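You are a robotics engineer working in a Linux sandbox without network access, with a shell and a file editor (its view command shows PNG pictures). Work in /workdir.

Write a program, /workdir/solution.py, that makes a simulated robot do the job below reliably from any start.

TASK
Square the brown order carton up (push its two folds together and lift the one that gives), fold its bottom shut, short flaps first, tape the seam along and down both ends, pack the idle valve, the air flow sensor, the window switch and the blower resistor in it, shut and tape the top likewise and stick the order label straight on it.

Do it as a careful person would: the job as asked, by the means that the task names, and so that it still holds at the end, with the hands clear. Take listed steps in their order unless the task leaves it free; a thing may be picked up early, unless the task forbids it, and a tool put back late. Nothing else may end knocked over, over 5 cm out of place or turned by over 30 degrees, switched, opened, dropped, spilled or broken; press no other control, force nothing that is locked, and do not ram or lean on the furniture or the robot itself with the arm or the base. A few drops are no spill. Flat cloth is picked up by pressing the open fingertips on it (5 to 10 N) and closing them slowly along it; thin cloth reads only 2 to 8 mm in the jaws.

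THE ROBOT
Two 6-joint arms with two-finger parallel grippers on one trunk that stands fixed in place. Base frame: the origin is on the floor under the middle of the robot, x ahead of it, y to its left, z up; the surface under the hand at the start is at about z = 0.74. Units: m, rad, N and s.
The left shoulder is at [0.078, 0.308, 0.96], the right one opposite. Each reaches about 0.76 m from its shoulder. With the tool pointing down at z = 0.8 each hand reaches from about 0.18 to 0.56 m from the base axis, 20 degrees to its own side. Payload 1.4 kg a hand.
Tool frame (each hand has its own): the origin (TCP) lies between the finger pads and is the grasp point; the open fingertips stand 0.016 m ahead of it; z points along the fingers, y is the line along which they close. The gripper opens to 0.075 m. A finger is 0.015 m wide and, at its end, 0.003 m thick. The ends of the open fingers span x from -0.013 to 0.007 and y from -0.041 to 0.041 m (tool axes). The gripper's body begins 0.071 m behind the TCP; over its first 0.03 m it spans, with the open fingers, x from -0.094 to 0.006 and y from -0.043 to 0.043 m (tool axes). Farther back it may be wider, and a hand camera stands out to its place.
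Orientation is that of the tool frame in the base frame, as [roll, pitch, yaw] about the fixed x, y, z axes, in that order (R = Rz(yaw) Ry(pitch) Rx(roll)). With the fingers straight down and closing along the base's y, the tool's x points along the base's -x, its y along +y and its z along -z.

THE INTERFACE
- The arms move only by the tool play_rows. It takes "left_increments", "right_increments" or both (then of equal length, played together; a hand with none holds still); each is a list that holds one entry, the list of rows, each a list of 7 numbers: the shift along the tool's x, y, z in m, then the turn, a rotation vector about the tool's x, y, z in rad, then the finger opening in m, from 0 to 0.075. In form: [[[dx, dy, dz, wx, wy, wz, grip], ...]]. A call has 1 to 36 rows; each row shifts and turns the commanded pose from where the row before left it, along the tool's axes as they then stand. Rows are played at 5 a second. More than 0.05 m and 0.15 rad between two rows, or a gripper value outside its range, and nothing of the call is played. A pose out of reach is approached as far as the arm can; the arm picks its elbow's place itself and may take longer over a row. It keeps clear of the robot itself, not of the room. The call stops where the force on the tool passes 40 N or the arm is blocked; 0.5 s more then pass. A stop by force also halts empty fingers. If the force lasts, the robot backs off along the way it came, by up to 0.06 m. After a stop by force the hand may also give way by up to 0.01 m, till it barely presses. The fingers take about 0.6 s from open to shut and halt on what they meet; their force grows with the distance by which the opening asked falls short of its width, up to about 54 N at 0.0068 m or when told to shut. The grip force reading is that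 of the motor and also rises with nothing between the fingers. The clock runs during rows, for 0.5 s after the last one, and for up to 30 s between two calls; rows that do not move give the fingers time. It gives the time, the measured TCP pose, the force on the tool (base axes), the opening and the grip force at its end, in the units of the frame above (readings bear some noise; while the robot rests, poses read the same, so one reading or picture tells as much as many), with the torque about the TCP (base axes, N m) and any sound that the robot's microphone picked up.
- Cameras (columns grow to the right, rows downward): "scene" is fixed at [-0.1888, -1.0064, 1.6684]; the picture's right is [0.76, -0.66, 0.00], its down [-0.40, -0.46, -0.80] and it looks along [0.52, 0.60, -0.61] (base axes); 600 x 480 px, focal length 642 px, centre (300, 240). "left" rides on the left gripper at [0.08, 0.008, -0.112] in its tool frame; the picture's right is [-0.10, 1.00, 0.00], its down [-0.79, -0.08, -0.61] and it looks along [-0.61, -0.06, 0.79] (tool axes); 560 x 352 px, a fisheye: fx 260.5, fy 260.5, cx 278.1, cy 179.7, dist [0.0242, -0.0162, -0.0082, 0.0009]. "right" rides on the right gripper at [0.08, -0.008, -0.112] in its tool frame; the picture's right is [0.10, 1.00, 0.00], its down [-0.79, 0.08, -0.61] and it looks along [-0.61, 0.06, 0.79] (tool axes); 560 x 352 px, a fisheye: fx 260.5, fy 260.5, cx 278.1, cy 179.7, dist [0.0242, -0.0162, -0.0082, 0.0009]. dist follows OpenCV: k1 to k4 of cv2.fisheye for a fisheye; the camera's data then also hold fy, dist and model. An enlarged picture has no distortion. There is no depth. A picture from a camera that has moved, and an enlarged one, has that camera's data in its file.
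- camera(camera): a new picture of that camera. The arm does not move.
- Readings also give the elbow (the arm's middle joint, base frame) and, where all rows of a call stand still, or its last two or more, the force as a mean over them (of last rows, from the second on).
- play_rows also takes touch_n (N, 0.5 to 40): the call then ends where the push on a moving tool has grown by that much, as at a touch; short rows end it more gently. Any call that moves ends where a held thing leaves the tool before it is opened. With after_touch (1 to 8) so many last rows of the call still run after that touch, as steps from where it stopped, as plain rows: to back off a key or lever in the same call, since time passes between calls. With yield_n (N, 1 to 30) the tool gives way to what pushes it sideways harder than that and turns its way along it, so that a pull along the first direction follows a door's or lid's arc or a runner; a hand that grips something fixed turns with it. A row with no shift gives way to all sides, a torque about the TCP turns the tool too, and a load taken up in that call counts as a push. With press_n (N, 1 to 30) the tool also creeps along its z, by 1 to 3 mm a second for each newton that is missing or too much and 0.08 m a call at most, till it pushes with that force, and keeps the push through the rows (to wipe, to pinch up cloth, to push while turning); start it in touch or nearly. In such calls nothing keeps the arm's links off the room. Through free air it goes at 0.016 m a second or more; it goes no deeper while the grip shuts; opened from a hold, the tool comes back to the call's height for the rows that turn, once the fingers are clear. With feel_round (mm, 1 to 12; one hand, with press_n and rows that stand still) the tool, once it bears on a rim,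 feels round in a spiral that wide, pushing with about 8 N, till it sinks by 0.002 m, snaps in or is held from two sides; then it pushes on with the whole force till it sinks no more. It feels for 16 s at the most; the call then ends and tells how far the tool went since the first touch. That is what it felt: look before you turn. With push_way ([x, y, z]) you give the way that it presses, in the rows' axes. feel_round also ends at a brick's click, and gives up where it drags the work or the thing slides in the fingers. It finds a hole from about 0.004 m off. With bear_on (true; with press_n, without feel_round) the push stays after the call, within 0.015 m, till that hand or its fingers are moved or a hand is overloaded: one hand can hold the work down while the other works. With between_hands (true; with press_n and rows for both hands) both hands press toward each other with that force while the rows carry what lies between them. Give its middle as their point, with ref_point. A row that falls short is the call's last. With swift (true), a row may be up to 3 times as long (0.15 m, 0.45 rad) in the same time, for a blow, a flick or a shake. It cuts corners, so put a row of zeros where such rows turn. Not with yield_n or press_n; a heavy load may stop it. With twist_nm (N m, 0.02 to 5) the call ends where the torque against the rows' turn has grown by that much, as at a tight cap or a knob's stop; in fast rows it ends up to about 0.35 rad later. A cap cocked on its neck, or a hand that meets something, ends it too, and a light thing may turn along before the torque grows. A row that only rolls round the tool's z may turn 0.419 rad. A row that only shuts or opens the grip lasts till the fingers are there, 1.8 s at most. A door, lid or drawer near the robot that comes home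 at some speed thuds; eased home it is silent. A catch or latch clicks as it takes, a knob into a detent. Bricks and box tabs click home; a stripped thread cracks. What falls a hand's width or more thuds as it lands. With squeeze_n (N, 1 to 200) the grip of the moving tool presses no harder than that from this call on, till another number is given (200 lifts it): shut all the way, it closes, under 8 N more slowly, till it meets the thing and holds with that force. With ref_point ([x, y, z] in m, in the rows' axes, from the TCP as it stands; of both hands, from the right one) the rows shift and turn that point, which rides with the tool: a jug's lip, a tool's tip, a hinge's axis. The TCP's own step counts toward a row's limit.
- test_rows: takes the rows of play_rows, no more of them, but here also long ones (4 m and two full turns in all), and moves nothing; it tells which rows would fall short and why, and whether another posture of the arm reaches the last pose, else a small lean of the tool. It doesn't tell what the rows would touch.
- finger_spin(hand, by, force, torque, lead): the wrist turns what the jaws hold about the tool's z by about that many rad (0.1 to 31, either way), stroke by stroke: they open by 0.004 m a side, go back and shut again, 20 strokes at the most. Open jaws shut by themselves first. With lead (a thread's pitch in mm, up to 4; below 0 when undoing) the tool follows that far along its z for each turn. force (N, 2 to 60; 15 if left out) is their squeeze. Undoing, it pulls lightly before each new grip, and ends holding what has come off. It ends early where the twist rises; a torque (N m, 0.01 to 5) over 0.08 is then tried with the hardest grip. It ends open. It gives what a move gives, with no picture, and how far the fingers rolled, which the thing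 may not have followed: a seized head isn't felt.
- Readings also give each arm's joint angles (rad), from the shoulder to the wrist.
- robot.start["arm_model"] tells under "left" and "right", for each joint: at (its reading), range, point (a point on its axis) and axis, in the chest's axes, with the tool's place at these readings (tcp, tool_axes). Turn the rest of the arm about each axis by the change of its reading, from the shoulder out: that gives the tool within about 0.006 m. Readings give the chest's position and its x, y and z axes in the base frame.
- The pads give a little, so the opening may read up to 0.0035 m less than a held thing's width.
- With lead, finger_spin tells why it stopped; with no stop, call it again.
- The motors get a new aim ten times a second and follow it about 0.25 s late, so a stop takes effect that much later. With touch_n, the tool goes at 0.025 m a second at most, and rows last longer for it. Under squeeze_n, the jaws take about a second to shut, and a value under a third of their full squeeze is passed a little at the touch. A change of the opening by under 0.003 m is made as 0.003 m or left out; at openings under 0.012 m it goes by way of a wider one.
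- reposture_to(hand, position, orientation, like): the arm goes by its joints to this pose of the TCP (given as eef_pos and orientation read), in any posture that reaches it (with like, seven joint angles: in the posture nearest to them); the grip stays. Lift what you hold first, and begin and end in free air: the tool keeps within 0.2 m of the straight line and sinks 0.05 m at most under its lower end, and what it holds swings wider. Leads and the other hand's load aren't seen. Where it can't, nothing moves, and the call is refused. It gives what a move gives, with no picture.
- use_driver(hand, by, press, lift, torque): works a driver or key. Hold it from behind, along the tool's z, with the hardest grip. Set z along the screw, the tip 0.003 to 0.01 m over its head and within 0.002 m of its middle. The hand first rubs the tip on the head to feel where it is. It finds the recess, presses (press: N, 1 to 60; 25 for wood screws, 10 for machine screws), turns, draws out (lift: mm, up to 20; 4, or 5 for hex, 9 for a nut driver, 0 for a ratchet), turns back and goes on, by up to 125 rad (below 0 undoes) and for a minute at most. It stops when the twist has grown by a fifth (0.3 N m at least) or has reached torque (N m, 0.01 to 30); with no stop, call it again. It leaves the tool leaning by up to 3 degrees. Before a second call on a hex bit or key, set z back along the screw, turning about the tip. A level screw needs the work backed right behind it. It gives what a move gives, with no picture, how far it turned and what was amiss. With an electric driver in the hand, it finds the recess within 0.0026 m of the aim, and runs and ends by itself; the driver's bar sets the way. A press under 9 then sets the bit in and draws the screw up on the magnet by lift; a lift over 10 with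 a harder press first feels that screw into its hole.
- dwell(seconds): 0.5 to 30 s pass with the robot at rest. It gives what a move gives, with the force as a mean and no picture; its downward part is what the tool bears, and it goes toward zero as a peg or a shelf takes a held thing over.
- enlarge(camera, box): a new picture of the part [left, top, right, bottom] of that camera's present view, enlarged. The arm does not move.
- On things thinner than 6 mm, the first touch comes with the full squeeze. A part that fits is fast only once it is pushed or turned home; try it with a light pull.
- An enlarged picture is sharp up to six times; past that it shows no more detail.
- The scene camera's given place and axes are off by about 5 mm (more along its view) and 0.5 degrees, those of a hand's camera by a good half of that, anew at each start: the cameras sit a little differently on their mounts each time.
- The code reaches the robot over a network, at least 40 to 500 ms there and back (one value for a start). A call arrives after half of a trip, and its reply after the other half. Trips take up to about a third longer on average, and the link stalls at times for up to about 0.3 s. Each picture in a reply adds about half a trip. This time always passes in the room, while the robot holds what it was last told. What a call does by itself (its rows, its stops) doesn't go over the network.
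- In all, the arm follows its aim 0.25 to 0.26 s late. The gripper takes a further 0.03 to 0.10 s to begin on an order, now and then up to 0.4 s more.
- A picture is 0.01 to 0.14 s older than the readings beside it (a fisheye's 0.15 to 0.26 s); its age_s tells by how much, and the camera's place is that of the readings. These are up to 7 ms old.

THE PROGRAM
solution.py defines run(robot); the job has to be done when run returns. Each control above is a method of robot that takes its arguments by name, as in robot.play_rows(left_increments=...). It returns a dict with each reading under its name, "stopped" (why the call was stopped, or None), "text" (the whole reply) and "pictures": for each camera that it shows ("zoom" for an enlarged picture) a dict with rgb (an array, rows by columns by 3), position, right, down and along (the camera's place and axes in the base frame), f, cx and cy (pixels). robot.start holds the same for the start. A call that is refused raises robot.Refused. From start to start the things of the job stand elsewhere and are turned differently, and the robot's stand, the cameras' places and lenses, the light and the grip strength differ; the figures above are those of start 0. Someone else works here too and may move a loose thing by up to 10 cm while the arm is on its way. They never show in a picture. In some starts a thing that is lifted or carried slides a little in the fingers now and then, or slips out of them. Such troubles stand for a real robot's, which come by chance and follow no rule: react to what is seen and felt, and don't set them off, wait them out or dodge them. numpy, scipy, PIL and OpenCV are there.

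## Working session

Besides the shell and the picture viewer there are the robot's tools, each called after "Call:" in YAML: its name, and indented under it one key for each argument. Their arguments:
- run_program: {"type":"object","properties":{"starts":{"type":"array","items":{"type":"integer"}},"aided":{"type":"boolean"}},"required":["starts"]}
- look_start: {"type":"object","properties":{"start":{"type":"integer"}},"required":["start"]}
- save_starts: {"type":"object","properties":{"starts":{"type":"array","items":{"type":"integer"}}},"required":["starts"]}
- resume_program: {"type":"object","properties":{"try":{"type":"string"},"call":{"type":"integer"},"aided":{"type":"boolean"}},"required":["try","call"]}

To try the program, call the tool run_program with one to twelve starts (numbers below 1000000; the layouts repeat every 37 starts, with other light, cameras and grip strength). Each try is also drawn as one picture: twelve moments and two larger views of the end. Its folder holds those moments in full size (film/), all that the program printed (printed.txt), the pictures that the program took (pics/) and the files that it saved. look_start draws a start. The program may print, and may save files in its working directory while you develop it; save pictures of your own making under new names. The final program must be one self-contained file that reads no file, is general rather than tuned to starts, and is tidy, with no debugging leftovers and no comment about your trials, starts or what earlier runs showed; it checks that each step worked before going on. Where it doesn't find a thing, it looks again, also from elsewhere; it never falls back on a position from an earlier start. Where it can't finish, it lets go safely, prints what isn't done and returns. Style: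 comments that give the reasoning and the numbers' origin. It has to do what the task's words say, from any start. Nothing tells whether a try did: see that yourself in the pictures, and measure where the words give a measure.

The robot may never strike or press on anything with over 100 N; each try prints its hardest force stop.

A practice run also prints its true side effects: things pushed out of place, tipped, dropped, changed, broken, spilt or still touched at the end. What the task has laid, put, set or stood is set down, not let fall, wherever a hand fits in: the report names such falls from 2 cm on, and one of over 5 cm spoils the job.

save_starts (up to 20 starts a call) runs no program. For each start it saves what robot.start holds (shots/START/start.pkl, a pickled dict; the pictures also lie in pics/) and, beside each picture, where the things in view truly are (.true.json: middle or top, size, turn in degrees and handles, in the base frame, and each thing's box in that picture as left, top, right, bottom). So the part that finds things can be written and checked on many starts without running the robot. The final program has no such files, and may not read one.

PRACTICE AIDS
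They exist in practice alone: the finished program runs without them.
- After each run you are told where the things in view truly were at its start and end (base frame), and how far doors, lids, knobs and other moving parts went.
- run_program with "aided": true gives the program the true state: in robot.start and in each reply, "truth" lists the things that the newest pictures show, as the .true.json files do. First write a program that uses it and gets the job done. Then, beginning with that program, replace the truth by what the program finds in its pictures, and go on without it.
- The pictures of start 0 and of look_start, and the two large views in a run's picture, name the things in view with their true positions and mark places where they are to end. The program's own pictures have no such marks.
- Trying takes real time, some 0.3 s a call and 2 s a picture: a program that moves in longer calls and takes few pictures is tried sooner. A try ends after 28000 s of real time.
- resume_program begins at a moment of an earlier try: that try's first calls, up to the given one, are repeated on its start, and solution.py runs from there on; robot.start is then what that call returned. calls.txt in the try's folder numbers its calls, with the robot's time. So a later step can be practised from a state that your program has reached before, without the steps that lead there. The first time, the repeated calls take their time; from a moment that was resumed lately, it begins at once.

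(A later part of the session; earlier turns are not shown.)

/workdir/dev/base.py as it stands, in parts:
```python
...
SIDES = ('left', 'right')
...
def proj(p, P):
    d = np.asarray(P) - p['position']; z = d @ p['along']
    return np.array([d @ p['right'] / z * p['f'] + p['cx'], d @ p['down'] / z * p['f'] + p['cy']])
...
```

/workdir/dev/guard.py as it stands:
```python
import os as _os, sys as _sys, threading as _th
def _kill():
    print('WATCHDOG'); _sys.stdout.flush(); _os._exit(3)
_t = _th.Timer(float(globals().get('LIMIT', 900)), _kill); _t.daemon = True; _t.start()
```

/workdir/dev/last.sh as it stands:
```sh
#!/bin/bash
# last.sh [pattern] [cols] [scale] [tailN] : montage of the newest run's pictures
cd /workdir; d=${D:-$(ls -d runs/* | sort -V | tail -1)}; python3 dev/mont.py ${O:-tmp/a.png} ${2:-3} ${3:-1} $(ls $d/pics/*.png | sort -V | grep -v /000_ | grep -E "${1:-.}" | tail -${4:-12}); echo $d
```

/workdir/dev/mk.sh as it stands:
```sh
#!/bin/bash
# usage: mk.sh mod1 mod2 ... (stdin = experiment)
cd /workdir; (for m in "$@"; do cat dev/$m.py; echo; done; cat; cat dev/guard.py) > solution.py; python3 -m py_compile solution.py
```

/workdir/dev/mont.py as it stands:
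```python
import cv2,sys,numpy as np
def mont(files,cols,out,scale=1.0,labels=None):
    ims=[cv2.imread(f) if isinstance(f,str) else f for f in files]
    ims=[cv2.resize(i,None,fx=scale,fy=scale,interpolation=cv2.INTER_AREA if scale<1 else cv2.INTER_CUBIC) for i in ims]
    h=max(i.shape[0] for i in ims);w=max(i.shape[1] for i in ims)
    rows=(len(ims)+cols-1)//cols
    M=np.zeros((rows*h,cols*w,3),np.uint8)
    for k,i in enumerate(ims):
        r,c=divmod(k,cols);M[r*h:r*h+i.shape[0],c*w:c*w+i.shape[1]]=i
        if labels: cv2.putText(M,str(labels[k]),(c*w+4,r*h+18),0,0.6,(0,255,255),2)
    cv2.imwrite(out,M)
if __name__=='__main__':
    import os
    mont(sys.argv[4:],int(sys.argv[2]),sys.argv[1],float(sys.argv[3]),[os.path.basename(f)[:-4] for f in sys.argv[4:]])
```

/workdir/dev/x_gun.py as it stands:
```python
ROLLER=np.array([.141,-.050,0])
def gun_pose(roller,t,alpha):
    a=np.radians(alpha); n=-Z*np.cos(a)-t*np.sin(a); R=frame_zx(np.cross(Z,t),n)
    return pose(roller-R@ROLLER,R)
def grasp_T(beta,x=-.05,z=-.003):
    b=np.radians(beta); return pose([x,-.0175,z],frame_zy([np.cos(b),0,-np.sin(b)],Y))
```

View /workdir/tmp/a.png

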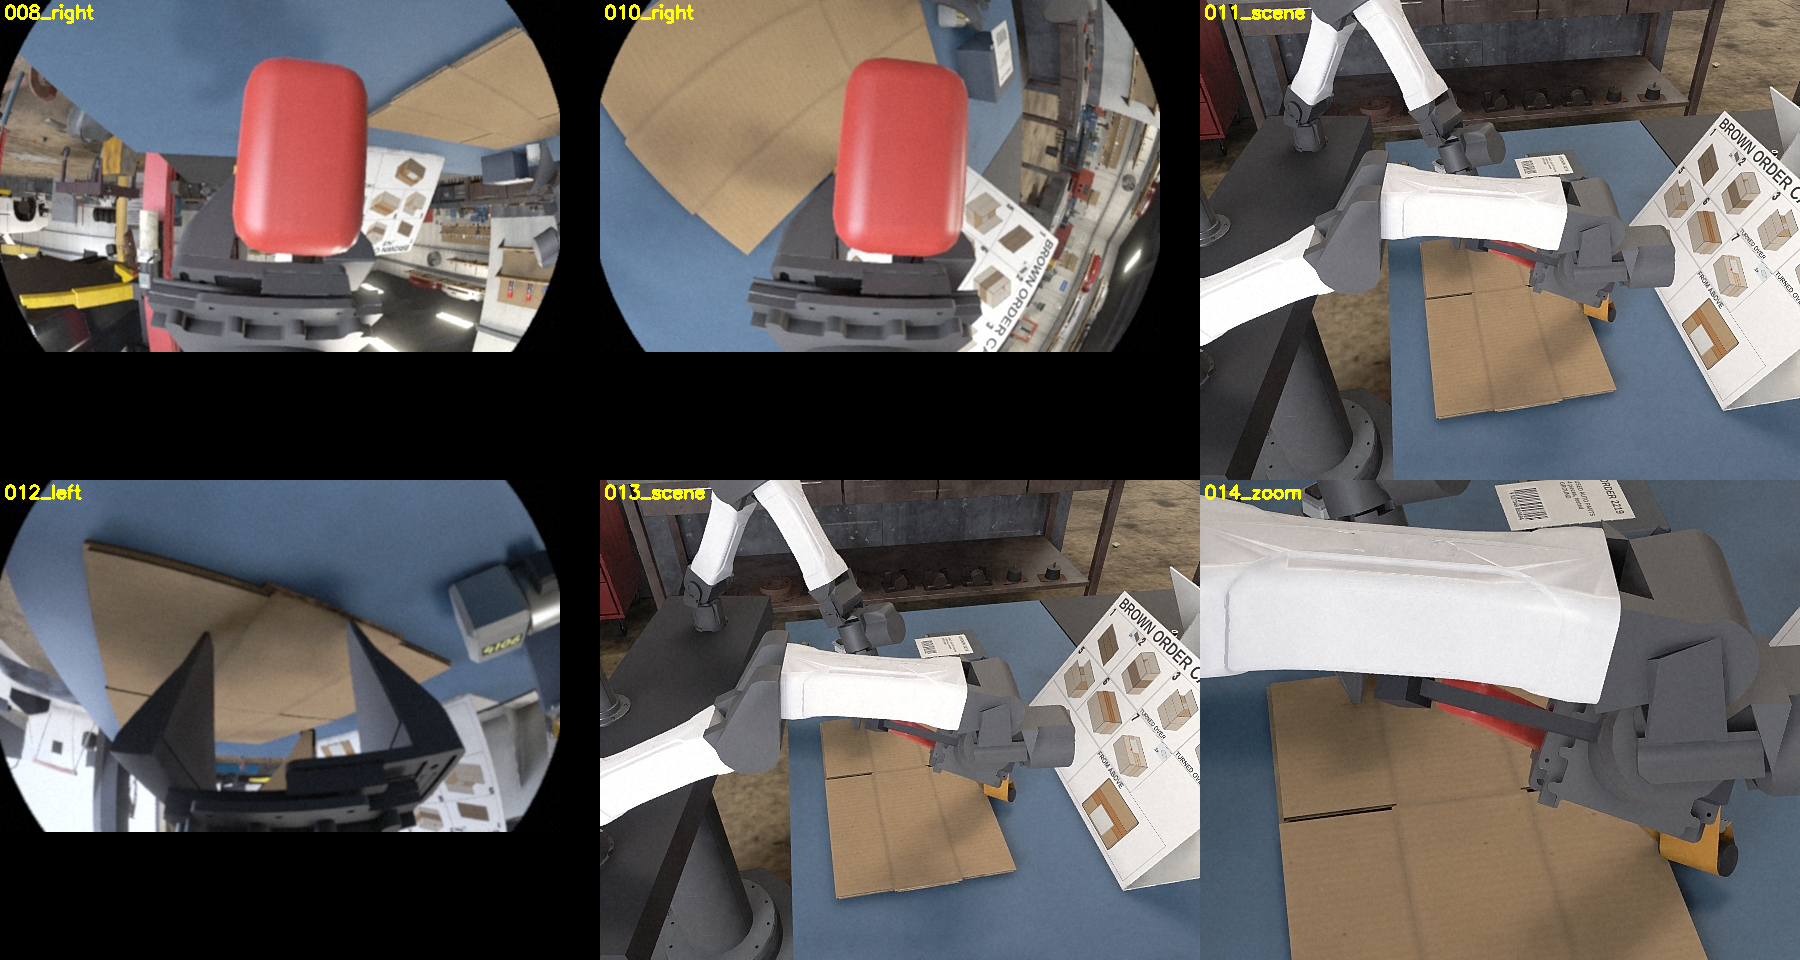

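View /workdir/tmp/b.png

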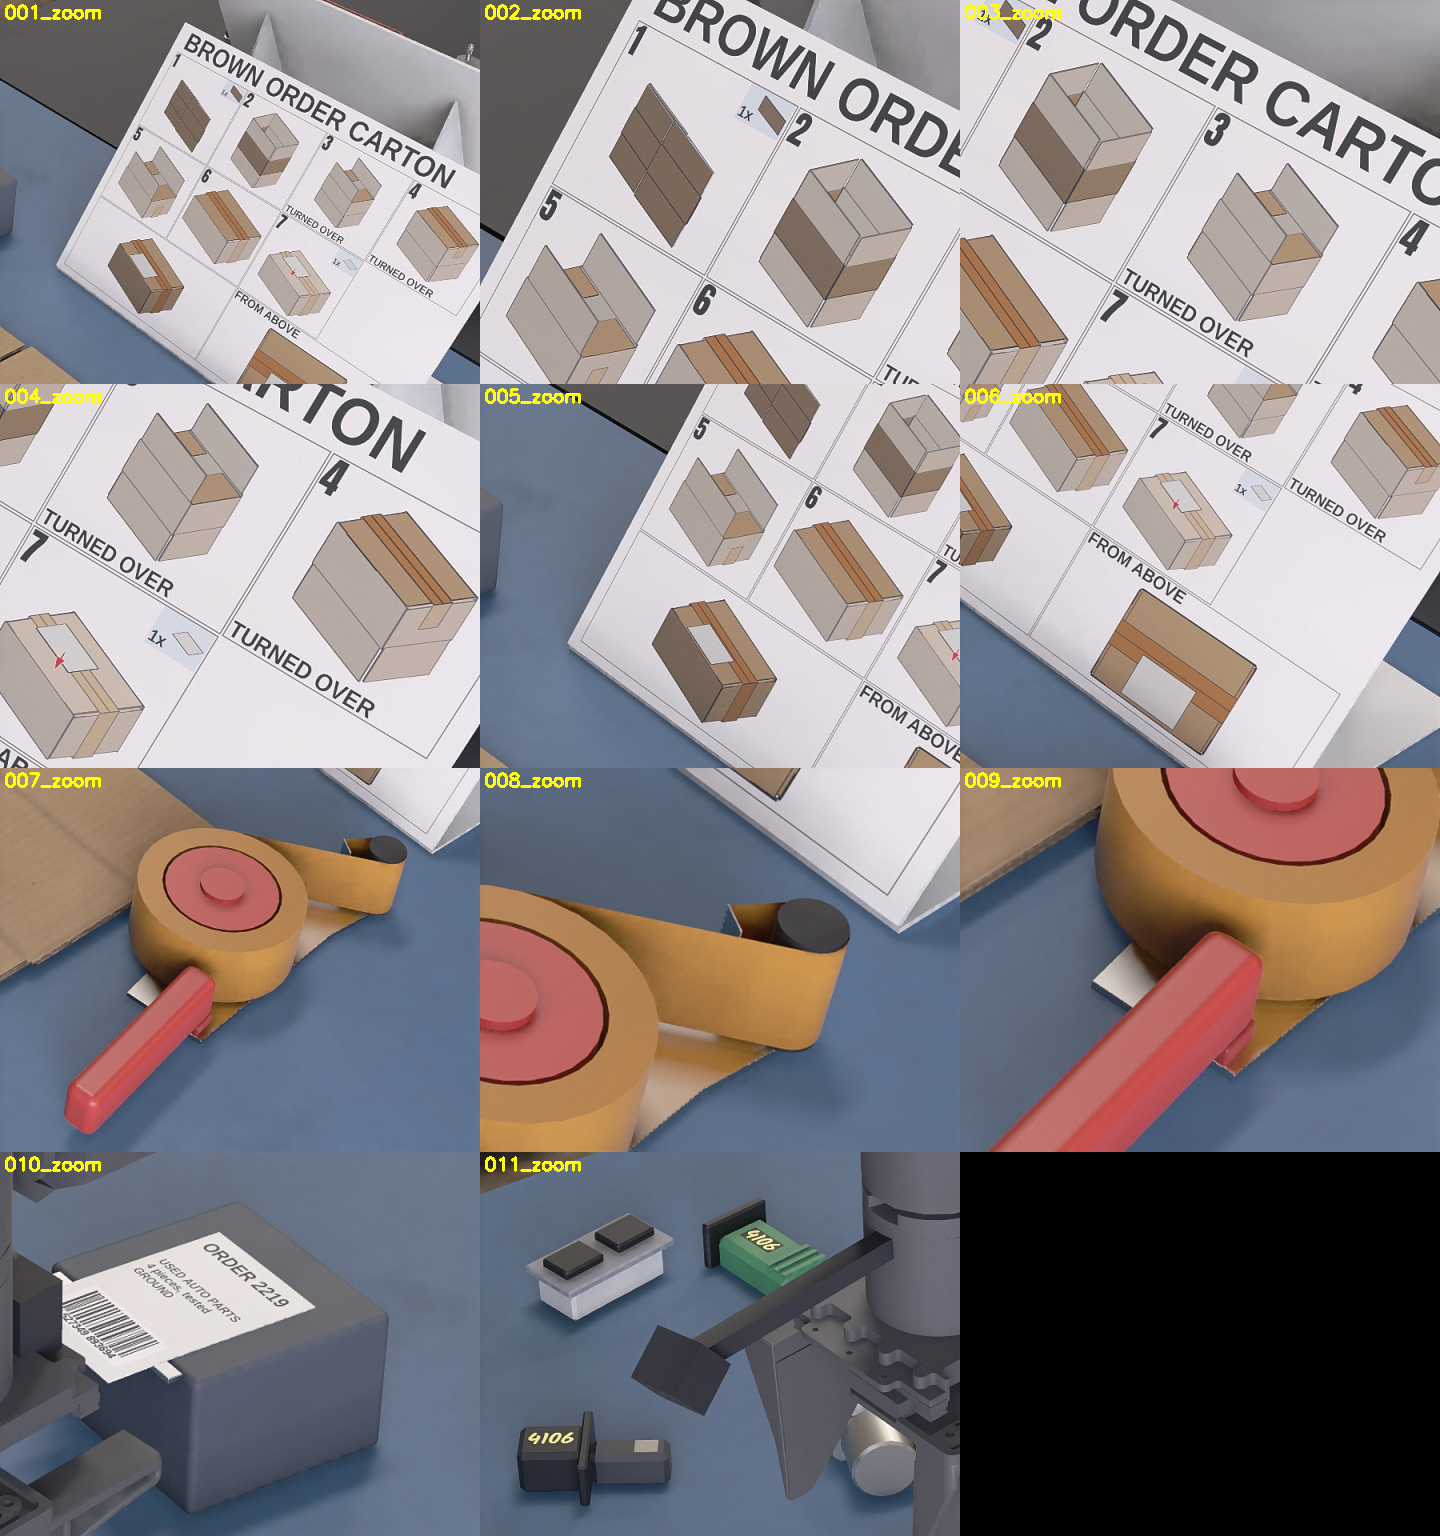

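```bash
cd /workdir && cat > dev/m_kin.py <<'E'
import numpy as np
import cv2
from scipy.optimize import least_squares, minimize
from scipy.spatial.transform import Rotation

LEFT, RIGHT = SIDES = ("left", "right")
X, Y, Z = np.eye(3)


class Failed(Exception):
    """A step did not work and could not be put right."""


# ------------------------------------------------------------------ geometry

def unit(v):
    v = np.asarray(v, float)
    return v / np.linalg.norm(v)


def cross(a, b):
    return np.array([a[1] * b[2] - a[2] * b[1], a[2] * b[0] - a[0] * b[2], a[0] * b[1] - a[1] * b[0]])


def turn_by(vector):
    return cv2.Rodrigues(np.asarray(vector, float))[0]


def turn_of(R):
    return Rotation.from_matrix(R).as_rotvec()


def rot(axis, degrees):
    return turn_by(unit(axis) * np.radians(degrees))


def pose(p=(0, 0, 0), R=np.eye(3)):
    T = np.eye(4)
    T[:3, :3], T[:3, 3] = R, p
    return T


def inv(T):
    return pose(-T[:3, :3].T @ T[:3, 3], T[:3, :3].T)


def at(T, points):
    return np.asarray(points, float) @ T[:3, :3].T + T[:3, 3]


def frame_zx(z, x):
    z = unit(z)
    x = unit(np.asarray(x, float) - z * (z @ x))
    return np.column_stack([x, cross(z, x), z])


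def frame_zy(z, y):
    return frame_zx(z, cross(y, z))


def between(A, B, t):
    turn = turn_of(A[:3, :3].T @ B[:3, :3])
    return pose(A[:3, 3] * (1 - t) + B[:3, 3] * t, A[:3, :3] @ turn_by(turn * t))


def apart(A, B):
    """Distance and angle between two poses."""
    cosine = (np.trace(A[:3, :3].T @ B[:3, :3]) - 1) / 2
    return np.linalg.norm(A[:3, 3] - B[:3, 3]), np.arccos(np.clip(cosine, -1, 1))


def heading(v):
    return np.degrees(np.arctan2(v[1], v[0]))


def wrap(degrees, period=360):
    return (degrees + period / 2) % period - period / 2


# ------------------------------------------------------------------ kinematics
# Lengths and ranges are those of robot.start["arm_model"]: a turntable, three
# pitch joints in one upright plane, then the wrist's yaw and roll.

FOOT = {LEFT: np.array([0.06, 0.3, 0.96]), RIGHT: np.array([0.06, -0.3, 0.96])}
SHOULDER, UPPER, FORE, WRIST = 0.02, 0.264, 0.2523, 0.074
FORE_BEND = np.arctan2(0.06, 0.245)
WRIST_IN_TOOL = np.array([-0.044, 0, -0.1663])
LOW = np.array([-2.58, -1.536, 0.035, -1.536, -1.536, -2.059])
HIGH = np.array([2.58, 2.059, 3.054, 1.536, 1.536, 2.059])
TIP = np.array([0, 0, 0.016])
OPEN = 0.075


def inverse(side, T):
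    """Joint angles for a tool pose, and the room left to the nearest limit (rad; 0.1 m of reach count as 1)."""
    wrist = at(T, WRIST_IN_TOOL) - FOOT[side]
    q1 = np.arctan2(wrist[1], wrist[0])
    out = np.array([np.cos(q1), np.sin(q1), 0])
    z = T[:3, 2]
    pitch = np.arctan2(z @ out, z[2]) % (2 * np.pi)
    q5 = np.arcsin(np.clip(z @ cross(Z, out), -1, 1))
    x0 = np.cos(pitch) * out - np.sin(pitch) * Z
    q6 = np.arctan2(cross(x0, T[:3, 0]) @ z, x0 @ T[:3, 0])
    r = wrist @ out - WRIST * np.sin(pitch) - SHOULDER
    h = wrist[2] - WRIST * np.cos(pitch)
    span = np.hypot(r, h)
    bend = np.arccos(np.clip((span ** 2 - UPPER ** 2 - FORE ** 2) / (2 * UPPER * FORE), -1, 1))
    q2 = np.arctan2(r, h) - np.arctan2(FORE * np.sin(bend), UPPER + FORE * np.cos(bend))
    q3 = bend + FORE_BEND
    q = np.array([q1, q2, q3, pitch - q2 - q3, q5, q6])
    return q, min((q - LOW).min(), (HIGH - q).min(), 10 * (UPPER + FORE - span))


def skeleton(side, q):
    """Tool pose, and a point and the axis of each joint."""
    out = np.array([np.cos(q[0]), np.sin(q[0]), 0])
    across = cross(Z, out)

    def lean(angle):
        return np.sin(angle) * out + np.cos(angle) * Z

    pitch = q[1] + q[2] + q[3]
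    shoulder = FOOT[side] + SHOULDER * out
    elbow = shoulder + UPPER * lean(q[1])
    cuff = elbow + FORE * lean(q[1] + q[2] - FORE_BEND)
    wrist = cuff + WRIST * lean(pitch)
    z = np.cos(q[4]) * lean(pitch) + np.sin(q[4]) * across
    x0 = lean(pitch + np.pi / 2)
    x = np.cos(q[5]) * x0 + np.sin(q[5]) * cross(z, x0)
    R = np.column_stack([x, cross(z, x), z])
    points = np.array([FOOT[side], shoulder, elbow, cuff, wrist, wrist])
    return pose(wrist - R @ WRIST_IN_TOOL, R), points, np.array([Z, across, across, across, -x0, z])


def forward(side, q):
    return skeleton(side, q)[0]


def lever(side, q, point):
    """How a point of the tool moves with each joint (6 x 3)."""
    T, points, axes = skeleton(side, q)
    return np.cross(axes, at(T, point) - points)


def held_at(point, R, in_tool=TIP):
    """The tool pose that puts a point of the tool, by default the fingertips, there."""
    return pose(np.asarray(point, float) - R @ in_tool, R)
E
cat > dev/m_arm.py <<'E'

# ------------------------------------------------------------------ moving the soft arms
# Each joint is a spring with dry friction. Both figures come from the lag of the
# joint readings behind the command, set against the force and torque readings.

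STIFFNESS = np.array([80.0, 80, 80, 10, 10, 10])


def friction_lag(q):
    return np.radians([0.38, max(0.3, 1.0 + 0.9 * np.sin(q[1])), 1.05, 0.9, 0.8, 0.67])


class Arm:
    """Where one arm is meant to be, and the command that gets it there."""

    def __init__(self, side, readings):
        self.side, self.readings = side, readings
        self.q = self.joints
        self.sent = self.tool
        self.sliding = np.zeros(6)            # the way each joint last went, -1 to 1
        self.trim = np.zeros(6)               # what the spring model leaves unexplained
        self.push, self.push_at = np.zeros(3), TIP
        self.weight, self.weight_at = 0.0, TIP
        self.grip = float(np.clip(self.gap, 0, OPEN))
        self.load = np.zeros((0, 4))          # balls (x, y, z, radius) round what it holds

    @property
    def tool(self):
        turn = Rotation.from_euler("xyz", self.readings[self.side + "_orientation"])
        return pose(self.readings[self.side + "_eef_pos"], turn.as_matrix())

    @property
    def joints(self):
        return inverse(self.side, self.tool)[0]

    @property
    def tip(self):
        return at(self.tool, TIP)

    @property
    def aim(self):
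        return forward(self.side, self.q)

    @property
    def gap(self):
        return self.readings[self.side + "_finger_gap"]

    @property
    def force(self):
        return np.array(self.readings[self.side + "_ft_force"])

    def command(self, q, push):
        """The pose to send so that friction, load and push leave the joints at q."""
        self.sliding = np.clip(self.sliding + (q - self.q) / np.radians(0.25), -1, 1)
        self.q, self.push = q, push
        torque = lever(self.side, q, self.push_at) @ push + lever(self.side, q, self.weight_at) @ (self.weight * Z)
        ahead = q + friction_lag(q) * self.sliding + self.trim + torque / STIFFNESS
        return forward(self.side, np.clip(ahead, LOW + [0, 0, 0.3, 0.005, 0.005, 0.005], HIGH - 0.005))


class Arms:
    """Plays joint paths and straight lines on one arm or both."""

    def __init__(self, robot):
        self.robot = robot
        self.readings = dict(robot.start)
        self.arm = {side: Arm(side, self.readings) for side in SIDES}

    def call(self, control, **arguments):
        reply = getattr(self.robot, control)(**arguments)
        self.readings.update(reply)
        return reply

    def play(self, paths, push=None, grip=None, **options):
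        """paths: joint angles by side, one per row. push: the force to exert at the end, or one per row."""
        count = max(len(path) for path in paths.values())
        targets = {}
        for side, path in paths.items():
            arm = self.arm[side]
            arm.grip = (grip or {}).get(side, arm.grip)
            forces = np.asarray((push or {}).get(side, arm.push), float)
            if forces.ndim == 1:
                forces = np.linspace(arm.push, forces, count + 1)[1:]
            path = list(path) + [path[-1]] * (count - len(path))
            targets[side] = [arm.command(q, force) for q, force in zip(path, forces)]
        rows = {side: [] for side in paths}
        for k in range(count):
            # A row may span 0.05 m and 0.15 rad at most.
            steps = [np.divide(apart(self.arm[side].sent, targets[side][k]), (0.048, 0.145)) for side in paths]
            pieces = int(1 + np.max(steps))
            for side in paths:
                arm = self.arm[side]
                begin = arm.sent
                for piece in range(1, pieces + 1):
                    T = between(begin, targets[side][k], piece / pieces)
                    step, arm.sent = inv(arm.sent) @ T, T
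                    rows[side].append([float(v) for v in (*step[:3, 3], *turn_of(step[:3, :3]), arm.grip)])
        for first in range(0, max(map(len, rows.values())), 36):
            part = {side + "_increments": [rows[side][first:first + 36]] for side in paths}
            reply = self.call("play_rows", **part, **options)
            stop = reply["stopped"] or ("out of reach" if "out of reach" in reply["text"] else None)
            if stop:
                # After a stop the robot takes its present pose as the command.
                for side in paths:
                    arm = self.arm[side]
                    arm.q, arm.sent, arm.sliding, arm.push = arm.joints, arm.tool, np.zeros(6), np.zeros(3)
                return stop
        return None

    def line(self, ways, pace=0.025, rest=0, **options):
        """Straight lines through the poses given by side, at pace metres a row."""
        ways = {side: way if isinstance(way, list) else [way] for side, way in ways.items()}
        paths = {side: [] for side in ways}
        now = {side: self.arm[side].aim for side in ways}
        for k in range(max(map(len, ways.values()))):
            goal = {side: way[min(k, len(way) - 1)] for side, way in ways.items()}
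            count = int(1 + np.max([np.divide(apart(now[side], goal[side]), (pace, 4 * pace)) for side in ways]))
            for side in ways:
                for i in range(1, count + 1):
                    q, room = inverse(side, between(now[side], goal[side], i / count))
                    if room < -0.1:
                        raise Failed("the %s arm cannot reach" % side)
                    paths[side].append(np.clip(q, LOW, HIGH))
            now = goal
        return self.play({side: path + path[-1:] * rest for side, path in paths.items()}, **options)

    def stay(self, sides, rows=2, **options):
        return self.play({side: [self.arm[side].q] * rows for side in sides}, **options)

    def set_grip(self, side, opening, rows=4, **options):
        return self.stay([side], rows, grip={side: opening}, **options)

    def settle(self, *sides, within=0.0015):
        """In free air: trim the command until the joints read what they should."""
        for _ in range(3):
            off = [side for side in sides if np.linalg.norm(
                at(self.arm[side].tool, self.arm[side].push_at) - at(self.arm[side].aim, self.arm[side].push_at)) > within]
            if not off:
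                return
            for side in off:
                arm = self.arm[side]
                short = arm.q - arm.joints
                wrong = np.abs(short) > np.radians(0.12)
                onward = wrong & (short * arm.sliding > 0.8 * np.abs(short))
                arm.trim = np.clip(arm.trim + short * np.where(onward, 1.0, 0.5 * wrong), -0.06, 0.06)
                arm.sliding = np.where(wrong, np.sign(short), arm.sliding)
            self.stay(off)

    def wait(self, seconds):
        self.call("dwell", seconds=seconds)
E
cat > dev/dbg.py <<'E'
import pickle, time
np.set_printoptions(precision=4, suppress=True, linewidth=200)
TRUTH = {}
_call0 = Arms.call
NCALL = [0]
def _take(r):
    for t in r.get('truth', []): TRUTH[t['name'].replace('brown order carton ', '')] = t
def _call(self, control, **a):
    r = _call0(self, control, **a); NCALL[0] += 1
    _take(r)
    if control in ('play_rows', 'dwell'):
        for l in r['text'].split('\n'):
            if l.strip() and not l.startswith(('clock', 'left_', 'right_', 'chest', 'left joints', 'right joints', 'truth')): print('   >> [%d]' % NCALL[0], l[:200])
    return r
Arms.call = _call
_init0 = Arms.__init__
def _init(self, robot):
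    _take(robot.start)
    if 'left_eef_pos' not in robot.start: robot.start.update(robot.dwell(seconds=.5)); NCALL[0] += 1
    _init0(self, robot)
Arms.__init__ = _init
def save(g, name='state', **extra):
    d = {k: v for k, v in g.__dict__.items() if k != 'robot'}
    pickle.dump((d, extra, NCALL[0]), open(name + '.pkl', 'wb')); print('SAVED', name, 'after call', NCALL[0], 't=%.0f' % g.readings['clock'])
def rep(g, h, tag=''):
    a = g.arm[h]; m = a.tool; c = a.aim
    print(tag, h, 't=%.1f' % g.readings['clock'], 'aim', at(c, a.push_at), 'err mm', ((at(m, a.push_at) - at(c, a.push_at)) * 1000).round(1), 'dq', np.degrees(a.joints - a.q).round(1), 'F', a.force, 'gap', a.gap, g.readings[h + '_finger_force'])
def cam(g, c): return g.call('camera', camera=c)['pictures'][c]
def fproj(p, P):
    d = np.asarray(P) - p['position']; x, y, z = d @ p['right'], d @ p['down'], d @ p['along']
    if p.get('model') != 'fisheye': return np.stack([x / z * p['f'] + p['cx'], y / z * p['f'] + p['cy']], -1)
    r = np.hypot(x, y) + 1e-12; t = np.arctan2(r, z); k = p['dist']
    t = t * (1 + k[0] * t**2 + k[1] * t**4 + k[2] * t**6 + k[3] * t**8)
    return np.stack([x / r * t * p['f'] + p['cx'], y / r * t * p['fy'] + p['cy']], -1)
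_SC = []
def zoomat(g, P, w=150):
    if not _SC: _SC.append(cam(g, 'scene'))
    c = np.clip(fproj(_SC[0], P), [w / 2, w * .4], [600 - w / 2, 480 - w * .4])
    return g.call('enlarge', camera='scene', box=[int(b) for b in (c[0] - w / 2, c[1] - w * .4, c[0] + w / 2, c[1] + w * .4)])['pictures']['zoom']
def hzoom(g, h, P, w=200):
    c = np.clip(fproj(cam(g, h), P), [w / 2, w * .4], [560 - w / 2, 352 - w * .4])
    return g.call('enlarge', camera=h, box=[int(b) for b in (c[0] - w / 2, c[1] - w * .4, c[0] + w / 2, c[1] + w * .4)])['pictures']['zoom']
def angles(g, c='scene'):
    TRUTH.clear(); cam(g, c)
    short = lambda k: ''.join(w[0] for w in k.split())
    t = TRUTH.get('inside', {})
    print('   t=%.1f' % g.readings['clock'], ' '.join('%s=%.0f' % (short(k), t['now']) for k, t in sorted(TRUTH.items(), key=lambda x: x[0].split()[::-1]) if 'now' in t), t.get('top'), t.get('yaw'))
def save(g, name='state', **extra):
    def flat(v):
        if type(v).__module__ == Arms.__module__ and hasattr(v, '__dict__'): return ('__obj__', type(v).__name__, {k: flat(x) for k, x in v.__dict__.items() if k not in ('robot', 'readings')})
        if isinstance(v, dict): return {k: flat(x) for k, x in v.items()}
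        if isinstance(v, list): return [flat(x) for x in v]
        return v
    pickle.dump((flat(g)[2], extra, NCALL[0]), open(name + '.pkl', 'wb')); print('SAVED', name, 'after call', NCALL[0], 't=%.0f' % g.readings['clock'])
def load(g, run, name='state'):
    def back(v):
        if isinstance(v, tuple) and len(v) == 3 and isinstance(v[0], str) and v[0] == '__obj__':
            o = object.__new__(globals()[v[1]]); o.__dict__.update(back(v[2])); return o
        if isinstance(v, dict): return {k: back(x) for k, x in v.items()}
        if isinstance(v, list): return [back(x) for x in v]
        return v
    d, extra, n = pickle.load(open('/workdir/runs/%s/%s.pkl' % (run, name), 'rb'))
    g.__dict__.update(back(d)); NCALL[0] += n
    for a in g.arm.values(): a.readings = g.readings
    return extra
E
cat > dev/off.py <<'E'
import sys,pickle,json,cv2,glob
sys.path.insert(0,'/workdir/dev')
from mont import mont
for _m in globals().get('MODS',('m_kin','m_arm','dbg')): exec(compile(open('/workdir/dev/%s.py'%_m).read(),_m,'exec'))
def loadpic(f):
    p=json.load(open(f[:-3]+'json'));p['rgb']=cv2.imread(f)[...,::-1].copy()
    for k in ('position','right','down','along'): p[k]=np.array(p[k])
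    return p
def rect(p,T,xr,yr,r,grid=.02):
    B,A=np.meshgrid(np.arange(yr[1],yr[0],-r),np.arange(*xr,r),indexing='ij')
    uv=fproj(p,at(T,np.stack([A,B,A*0],-1))).astype('f')
    o=cv2.remap(p['rgb'][...,::-1].copy(),uv[...,0],uv[...,1],cv2.INTER_CUBIC)
    if grid:
        for a in np.arange(*yr,grid):
            y=int((yr[1]-a)/r);cv2.line(o,(0,y),(o.shape[1],y),(0,255,255),1);cv2.putText(o,'%d'%round(a*100),(0,y-2),0,.4,(255,255,255))
        for a in np.arange(*xr,grid):
            y=int((a-xr[0])/r);cv2.line(o,(y,0),(y,o.shape[0]),(0,255,255),1);cv2.putText(o,'%d'%round(a*100),(y+2,o.shape[0]-4),0,.4,(255,255,255))
    return o
E
cat > tmp/t.py <<'E'
exec(open('dev/off.py').read()); exec(open('dev/x_gun.py').read())
for beta in (40,50,60):
  H=grasp_T(beta)
  for az in (-150,-165,180):
    t=rot(Z,az)@X
    print(beta,az,[[round(inverse('right',gun_pose(np.array([.54,-.1,z])+s*t,t,a)@H)[1],2) for a in (-50,-25,0,25,50,70)] for s,z in ((0,.765),(.12,.765),(.15,.82))])
E
python3 tmp/t.py | sed 's/np.float64//g; s/[()]//g'
```

```text
40 -150 [[-3.11, -2.14, -0.93, 0.3, 0.5, 0.28], [-1.96, -1.04, -0.28, 0.41, 0.48, 0.27], [-1.71, -0.89, -0.39, 0.19, 0.43, 0.33]]
40 -165 [[-2.84, -1.81, -0.49, 0.69, 0.68, 0.3], [-1.65, -0.65, 0.2, 0.76, 0.31, -0.04], [-1.39, -0.63, 0.06, 0.65, 0.39, -0.06]]
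40 180 [[-2.44, -1.36, -0.03, 0.31, 0.33, -0.09], [-1.24, -0.37, 0.28, 0.24, 0.08, -1.2], [-0.98, -0.48, 0.27, 0.21, 0.16, -0.33]]
50 -150 [[-2.98, -2.1, -1.0, 0.05, 0.39, 0.19], [-1.85, -1.0, -0.47, 0.21, 0.44, 0.32], [-1.58, -0.83, -0.51, 0.01, 0.17, 0.11]]
50 -165 [[-2.67, -1.71, -0.49, 0.6, 0.5, 0.4], [-1.49, -0.55, 0.17, 0.59, 0.43, 0.12], [-1.21, -0.66, 0.04, 0.58, 0.41, 0.13]]
50 180 [[-2.22, -1.2, 0.09, 0.33, 0.35, -0.05], [-1.02, -0.32, 0.3, 0.27, 0.09, -1.0], [-0.75, -0.19, 0.29, 0.25, 0.13, -1.34]]
60 -150 [[-2.84, -2.05, -1.08, -0.42, 0.24, 0.19], [-1.71, -0.96, -0.67, -0.04, 0.13, 0.07], [-1.43, -0.86, -0.67, -0.21, -0.08, -0.08]]
60 -165 [[-2.49, -1.62, -0.52, 0.44, 0.33, 0.23], [-1.32, -0.58, 0.1, 0.44, 0.29, 0.14], [-1.02, -0.7, -0.02, 0.44, 0.29, 0.14]]
60 180 [[-2.0, -1.03, 0.18, 0.34, 0.36, -0.0], [-0.79, 0.01, 0.3, 0.28, 0.15, -0.79], [-0.65, 0.01, 0.29, 0.26, 0.12, -0.64]]
```

```bash
cd /workdir && dev/mk.sh m_kin m_arm dbg x_gun <<'E'
def gunerr(g,H,tag):
    TRUTH.clear(); cam(g,'right'); t=TRUTH['red tape gun']; G=g.arm['right'].tool@inv(H)
    print('   ',tag,'true-read centre',((np.array(t['centre'])-G[:3,3])*1000).round(),'handle',((np.array(t['handles'][0])-at(G,[-.094,-.0175,-.003]))*1000).round(), [ (k,v) for k,v in TRUTH.items() if 'tape' in k and 'gun' not in k])
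def run(robot):
    g=Arms(robot); R=g.arm['right']; L=g.arm['left']
    cam(g,'right'); print(TRUTH.get('red tape gun'))
    G=pose([0.554,-0.42,0.77],rot(Z,20)); H=grasp_T(55); T=G@H
    Rl=frame_zy([1,-1.2,-2],X+Y)
    g.line({'right':pose([0,0,.1])@T,'left':held_at([.42,.07,.85],Rl)},grip={'right':.05})
    g.line({'right':T,'left':held_at([.42,.07,.755],Rl)},pace=.01); g.settle('right'); rep(g,'right')
    g.set_grip('right',0,6); rep(g,'right'); gunerr(g,H,'grasp')
    R.weight=4.5; R.weight_at=at(inv(H),[.01,0,0]); R.push_at=at(inv(H),ROLLER)
    g.line({'right':pose([0,0,.12])@T,'left':L.aim},push={'left':-10*Z},pace=.01,rest=2);rep(g,'right','up');gunerr(g,H,'up')
    g.line({'right':pose([0,0,.07])@T},pace=.01,rest=2);rep(g,'right','down');gunerr(g,H,'down')
    t=rot(Z,-168)@X; p=np.array([.55,-.08,.765])
    P=lambda s,z,a=25: gun_pose(p+s*t+z*Z,t,a)@H
    g.line({'right':P(0,.05)},rest=2);rep(g,'right');g.settle('right');rep(g,'right');gunerr(g,H,'over')
    def look(): hzoom(g,'left',at(R.tool,R.push_at)); zoomat(g,[.5,-.09,.79],130)
    look()
    g.line({'right':P(0,0)},pace=.01,rest=2,push={'right':-6*Z});rep(g,'right','press');gunerr(g,H,'press');look()
    g.line({'right':P(.05,0)},pace=.005,rest=2);rep(g,'right','lay');gunerr(g,H,'lay');look()
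    g.line({'right':P(.10,0)},pace=.005,rest=2);rep(g,'right','lay');gunerr(g,H,'lay');look()
    g.line({'right':P(.13,.04)},pace=.005,rest=2,push={'right':0*Z});rep(g,'right','lift');gunerr(g,H,'lift');look()
    g.line({'right':P(.18,.05)},pace=.005,rest=2);rep(g,'right','lift');gunerr(g,H,'lift');look()
    save(g,H=H,p=p,t=t)
E
```

```text
(no output)
```

Call:
run_program:
  starts: [12]
  aided: true

```text
start 12: the program ran to its end; ended at 43 s after 46 calls; force stops 0; side effects: wj carton left is still touched; wj carton left bottom is still touched; wj tape gun is still touched; picture: runs/020_start12/film.png
truly, at the start (base frame, m): idle valve middle [0.483, 0.214, 0.759], turned 80.0 degrees; brown order carton inside top [0.418, 0.004, 0.829], turned -80.0 degrees; air flow sensor middle [0.234, 0.353, 0.754], turned 81.0 degrees; window switch middle [0.346, 0.389, 0.756], turned 45.0 degrees; blower resistor middle [0.275, 0.27, 0.756], turned 174.0 degrees; order label middle [0.566, 0.279, 0.816], turned -80.0 degrees; brown order carton front bottom flap middle [0.37, -0.005, 0.743], turned to 0.0 degrees (shut 90.0, open 0.0); brown order carton left bottom flap middle [0.367, 0.03, 0.749], turned to 0.0 degrees (shut 90.0, open 0.0); brown order carton back bottom flap middle [0.4, -0.172, 0.752], turned to 0.0 degrees (shut 90.0, open 0.0); brown order carton left wall middle [0.456, 0.046, 0.749], turned to 2.0 degrees (shut 90.0, open 0.0); brown order carton right bottom flap middle [0.41, -0.206, 0.746], turned to -0.0 degrees (shut 90.0, open 0.0); brown order carton back wall middle [0.492, -0.155, 0.752], turned to 178.0 degrees (shut 90.0, open 0.0); brown order carton right wall middle [0.498, -0.19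, 0.746], turned to 2.0 degrees (shut 90.0, open 0.0); brown order carton left top flap middle [0.544, 0.062, 0.749], turned to 0.0 degrees (shut 90.0, open 0.0); brown order carton front top flap middle [0.554, 0.028, 0.743], turned to 0.0 degrees (shut 90.0, open 0.0); label feeder middle [0.592, 0.284, 0.778], turned -80.0 degrees
truly, at the end (base frame, m): brown order carton middle [0.47, 0.006, 0.743], turned -81.0 degrees; idle valve middle [0.483, 0.214, 0.759], turned 80.0 degrees; brown order carton inside top [0.425, -0.001, 0.829], turned -81.0 degrees; air flow sensor middle [0.234, 0.353, 0.754], turned 81.0 degrees; window switch middle [0.346, 0.389, 0.756], turned 45.0 degrees; blower resistor middle [0.275, 0.27, 0.756], turned 174.0 degrees; order label middle [0.566, 0.279, 0.816], turned -80.0 degrees; brown order carton left wall middle [0.464, 0.041, 0.749], turned to 2.0 degrees (shut 90.0, open 0.0); brown order carton left bottom flap middle [0.375, 0.027, 0.749], turned to 0.2 degrees (shut 90.0, open 0.0); red tape gun middle [0.357, -0.119, 0.961], turned 9.0 degrees; brown order carton front bottom flap middle [0.377, -0.008, 0.743], turned to -0.0 degrees (shut 90.0, open 0.0); brown order carton left top flap middle [0.553, 0.054, 0.749], turned to 0.0 degrees (shut 90.0, open 0.0); brown order carton front top flap middle [0.562, 0.02, 0.743], turned to 0.0 degrees (shut 90.0, open 0.0); brown order carton back wall middle [0.495, -0.162, 0.752], turned to 178.0 degrees (shut 90.0, open 0.0); brown order carton back bottom flap middle [0.402, -0.176, 0.752], turned to 0.0 degrees (shut 90.0, open 0.0); label feeder middle [0.592, 0.284, 0.778], turned -80.0 degrees
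truly, parts that move: brown order carton front bottom flap turns from 90 (shut) to 0 (open) degrees: 0 at the start, 0 to 0 on the way, -0 at the end; brown order carton left bottom flap turns from 90 (shut) to 0 (open) degrees: 0 at the start, 0 to 0.2 on the way, 0.2 at the end; brown order carton back bottom flap turns from 90 (shut) to 0 (open) degrees: 0 at the start, 0 to 0 on the way, 0 at the end; brown order carton left wall turns from 90 (shut) to 0 (open) degrees: 2 at the start, 2 to 2 on the way, 2 at the end; brown order carton right bottom flap turns from 90 (shut) to 0 (open) degrees: -0 at the start, -0 to -0 on the way, -0 at the end; brown order carton back wall turns from 90 (shut) to 0 (open) degrees: 178 at the start, 178 to 178 on the way, 178 at the end; brown order carton right wall turns from 90 (shut) to 0 (open) degrees: 2 at the start, 2 to 2 on the way, 2 at the end; brown order carton left top flap turns from 90 (shut) to 0 (open) degrees: 0 at the start, 0 to 0 on the way, 0 at the end
None
 right t=10.5 aim [ 0.5216 -0.4504  0.7539] err mm [-0.4 -0.   1.2] dq [-0.  -0.1 -0.2  0.5  0.1 -0.1] F [ 0.9  0.1 -2.2] gap 0.0499 0.0
 right t=12.5 aim [ 0.5216 -0.4504  0.7539] err mm [-0.4 -0.   1.4] dq [-0.  -0.2 -0.2  0.5  0.   0.1] F [ 0.4  0.6 -0.4] gap 0.0218 58.2
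    grasp true-read centre [-1.  1. -1.] handle [1. 2. 2.] []
up right t=15.9 aim [ 0.7036 -0.4188  0.89  ] err mm [-0.9  0.6  0.2] dq [-0.  -0.3  0.5 -0.3  0.1  0.1] F [ 0.   0.4 -7.8] gap 0.0218 58.0
    up true-read centre [-1.  0. -2.] handle [-1.  1.  1.] []
down right t=18.2 aim [ 0.7036 -0.4188  0.84  ] err mm [ 1.6 -0.3  8. ] dq [-0.  -0.7 -0.1  0.1  0.1  0. ] F [-0.4  0.6 -1.9] gap 0.0218 57.9
    down true-read centre [-1.  0. -0.] handle [-0.  1.  3.] []
 right t=23.3 aim [ 0.55  -0.08   0.815] err mm [ 1.6 -0.5  0.5] dq [ 0.4 -0.3  0.  -0.3 -1.   0.3] F [ 7.8 -1.5 -2.8] gap 0.0218 57.9
 right t=26.2 aim [ 0.55  -0.08   0.815] err mm [0.  0.3 1.6] dq [-0.1  0.1 -0.4  0.5  0.2 -0.3] F [ 0.6  0.3 -2. ] gap 0.0218 58.1
    over true-read centre [-3.  3. -4.] handle [-3.  2. -4.] []
press right t=28.9 aim [ 0.55  -0.08   0.765] err mm [-0.5 -0.6  2.7] dq [-0.1 -0.7  0.8 -0.4  0.2  0. ] F [0.1 1.  5.5] gap 0.0218 57.7
    press true-read centre [-2.  3. -2.] handle [-2.  2. -2.] []
lay right t=32.3 aim [ 0.5011 -0.0904  0.765 ] err mm [5.8 2.5 3.5] dq [ 0.  -0.1 -0.1 -0.9  0.4 -0.3] F [5.9 0.4 1. ] gap 0.0218 58.1
    lay true-read centre [-2.  3. -2.] handle [-3.  2. -4.] []
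lay right t=35.9 aim [ 0.4522 -0.1008  0.765 ] err mm [6.8 2.5 3.4] dq [ 0.  -0.2  0.3 -1.5  0.4 -0.3] F [5.4 0.  1.1] gap 0.0218 58.5
    lay true-read centre [-2.  3. -2.] handle [-2.  1. -3.] []
lift right t=39.4 aim [ 0.4228 -0.107   0.805 ] err mm [-5.  -0.4 -2. ] dq [-0.2 -0.1  0.6  0.3  0.3 -0.2] F [ 4.1  1.1 -4. ] gap 0.0218 57.9
    lift true-read centre [-3.  2. -3.] handle [-3.  1. -4.] []
lift right t=43.0 aim [ 0.3739 -0.1174  0.815 ] err mm [-0.7 -0.6  0.3] dq [-0.  -0.2  0.1  0.3 -0.1 -0.3] F [ 6.   0.2 -3.9] gap 0.0218 58.3
    lift true-read centre [-2.  2. -3.] handle [-3.  0. -5.] []
SAVED state after call 46 t=43
```

```bash
cd /workdir && dev/last.sh zoom 4 .75 12
```

```text
runs/020_start12
```

View /workdir/tmp/a.png

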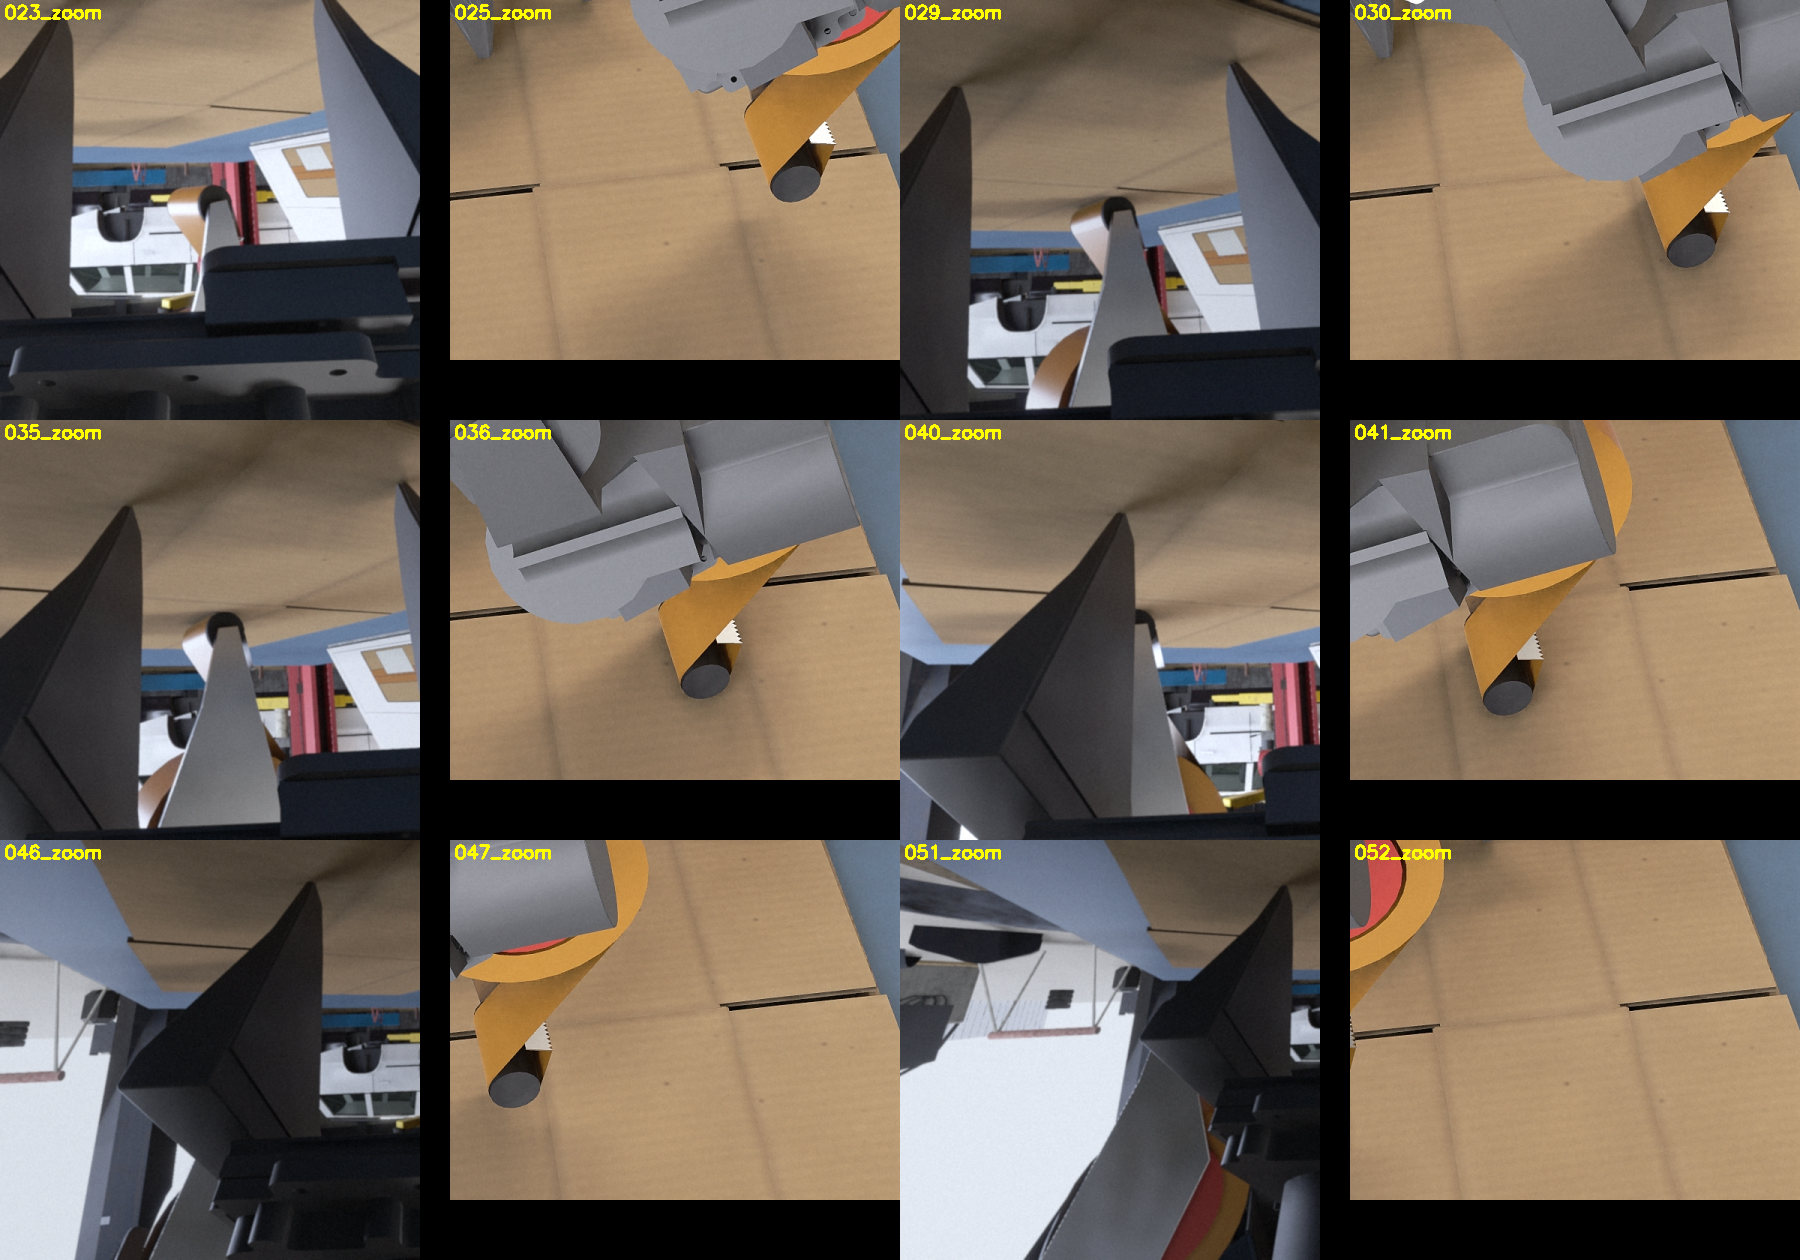

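```bash
cd /workdir && dev/mk.sh m_kin m_arm dbg x_gun <<'E'
def run(robot):
    g=Arms(robot); e=load(g,'020_start12'); H=e['H']; R=g.arm['right']; L=g.arm['left']
    def look(): zoomat(g,at(R.tool,R.push_at)+[.03,0,0],130)
    for az,p,a,F in ((-168,[.50,-.10,.765],25,15),(-175,[.46,-.14,.765],-5,12),(-165,[.52,-.16,.765],55,12)):
        t=rot(Z,az)@X; p=np.array(p)
        P=lambda s,z,a=a: gun_pose(p+s*t+z*Z,t,a)@H
        g.line({'right':P(0,.04)},rest=1)
        g.line({'right':P(0,0)},pace=.01,rest=2,push={'right':-F*Z});rep(g,'right','press');g.wait(1)
        g.line({'right':P(.07,0)},pace=.005,rest=2);rep(g,'right','lay');look()
        g.line({'right':P(.08,.03)},pace=.005,rest=2,push={'right':0*Z});rep(g,'right','lift');look()
        print(list(TRUTH))
E
```

```text
(no output)
```

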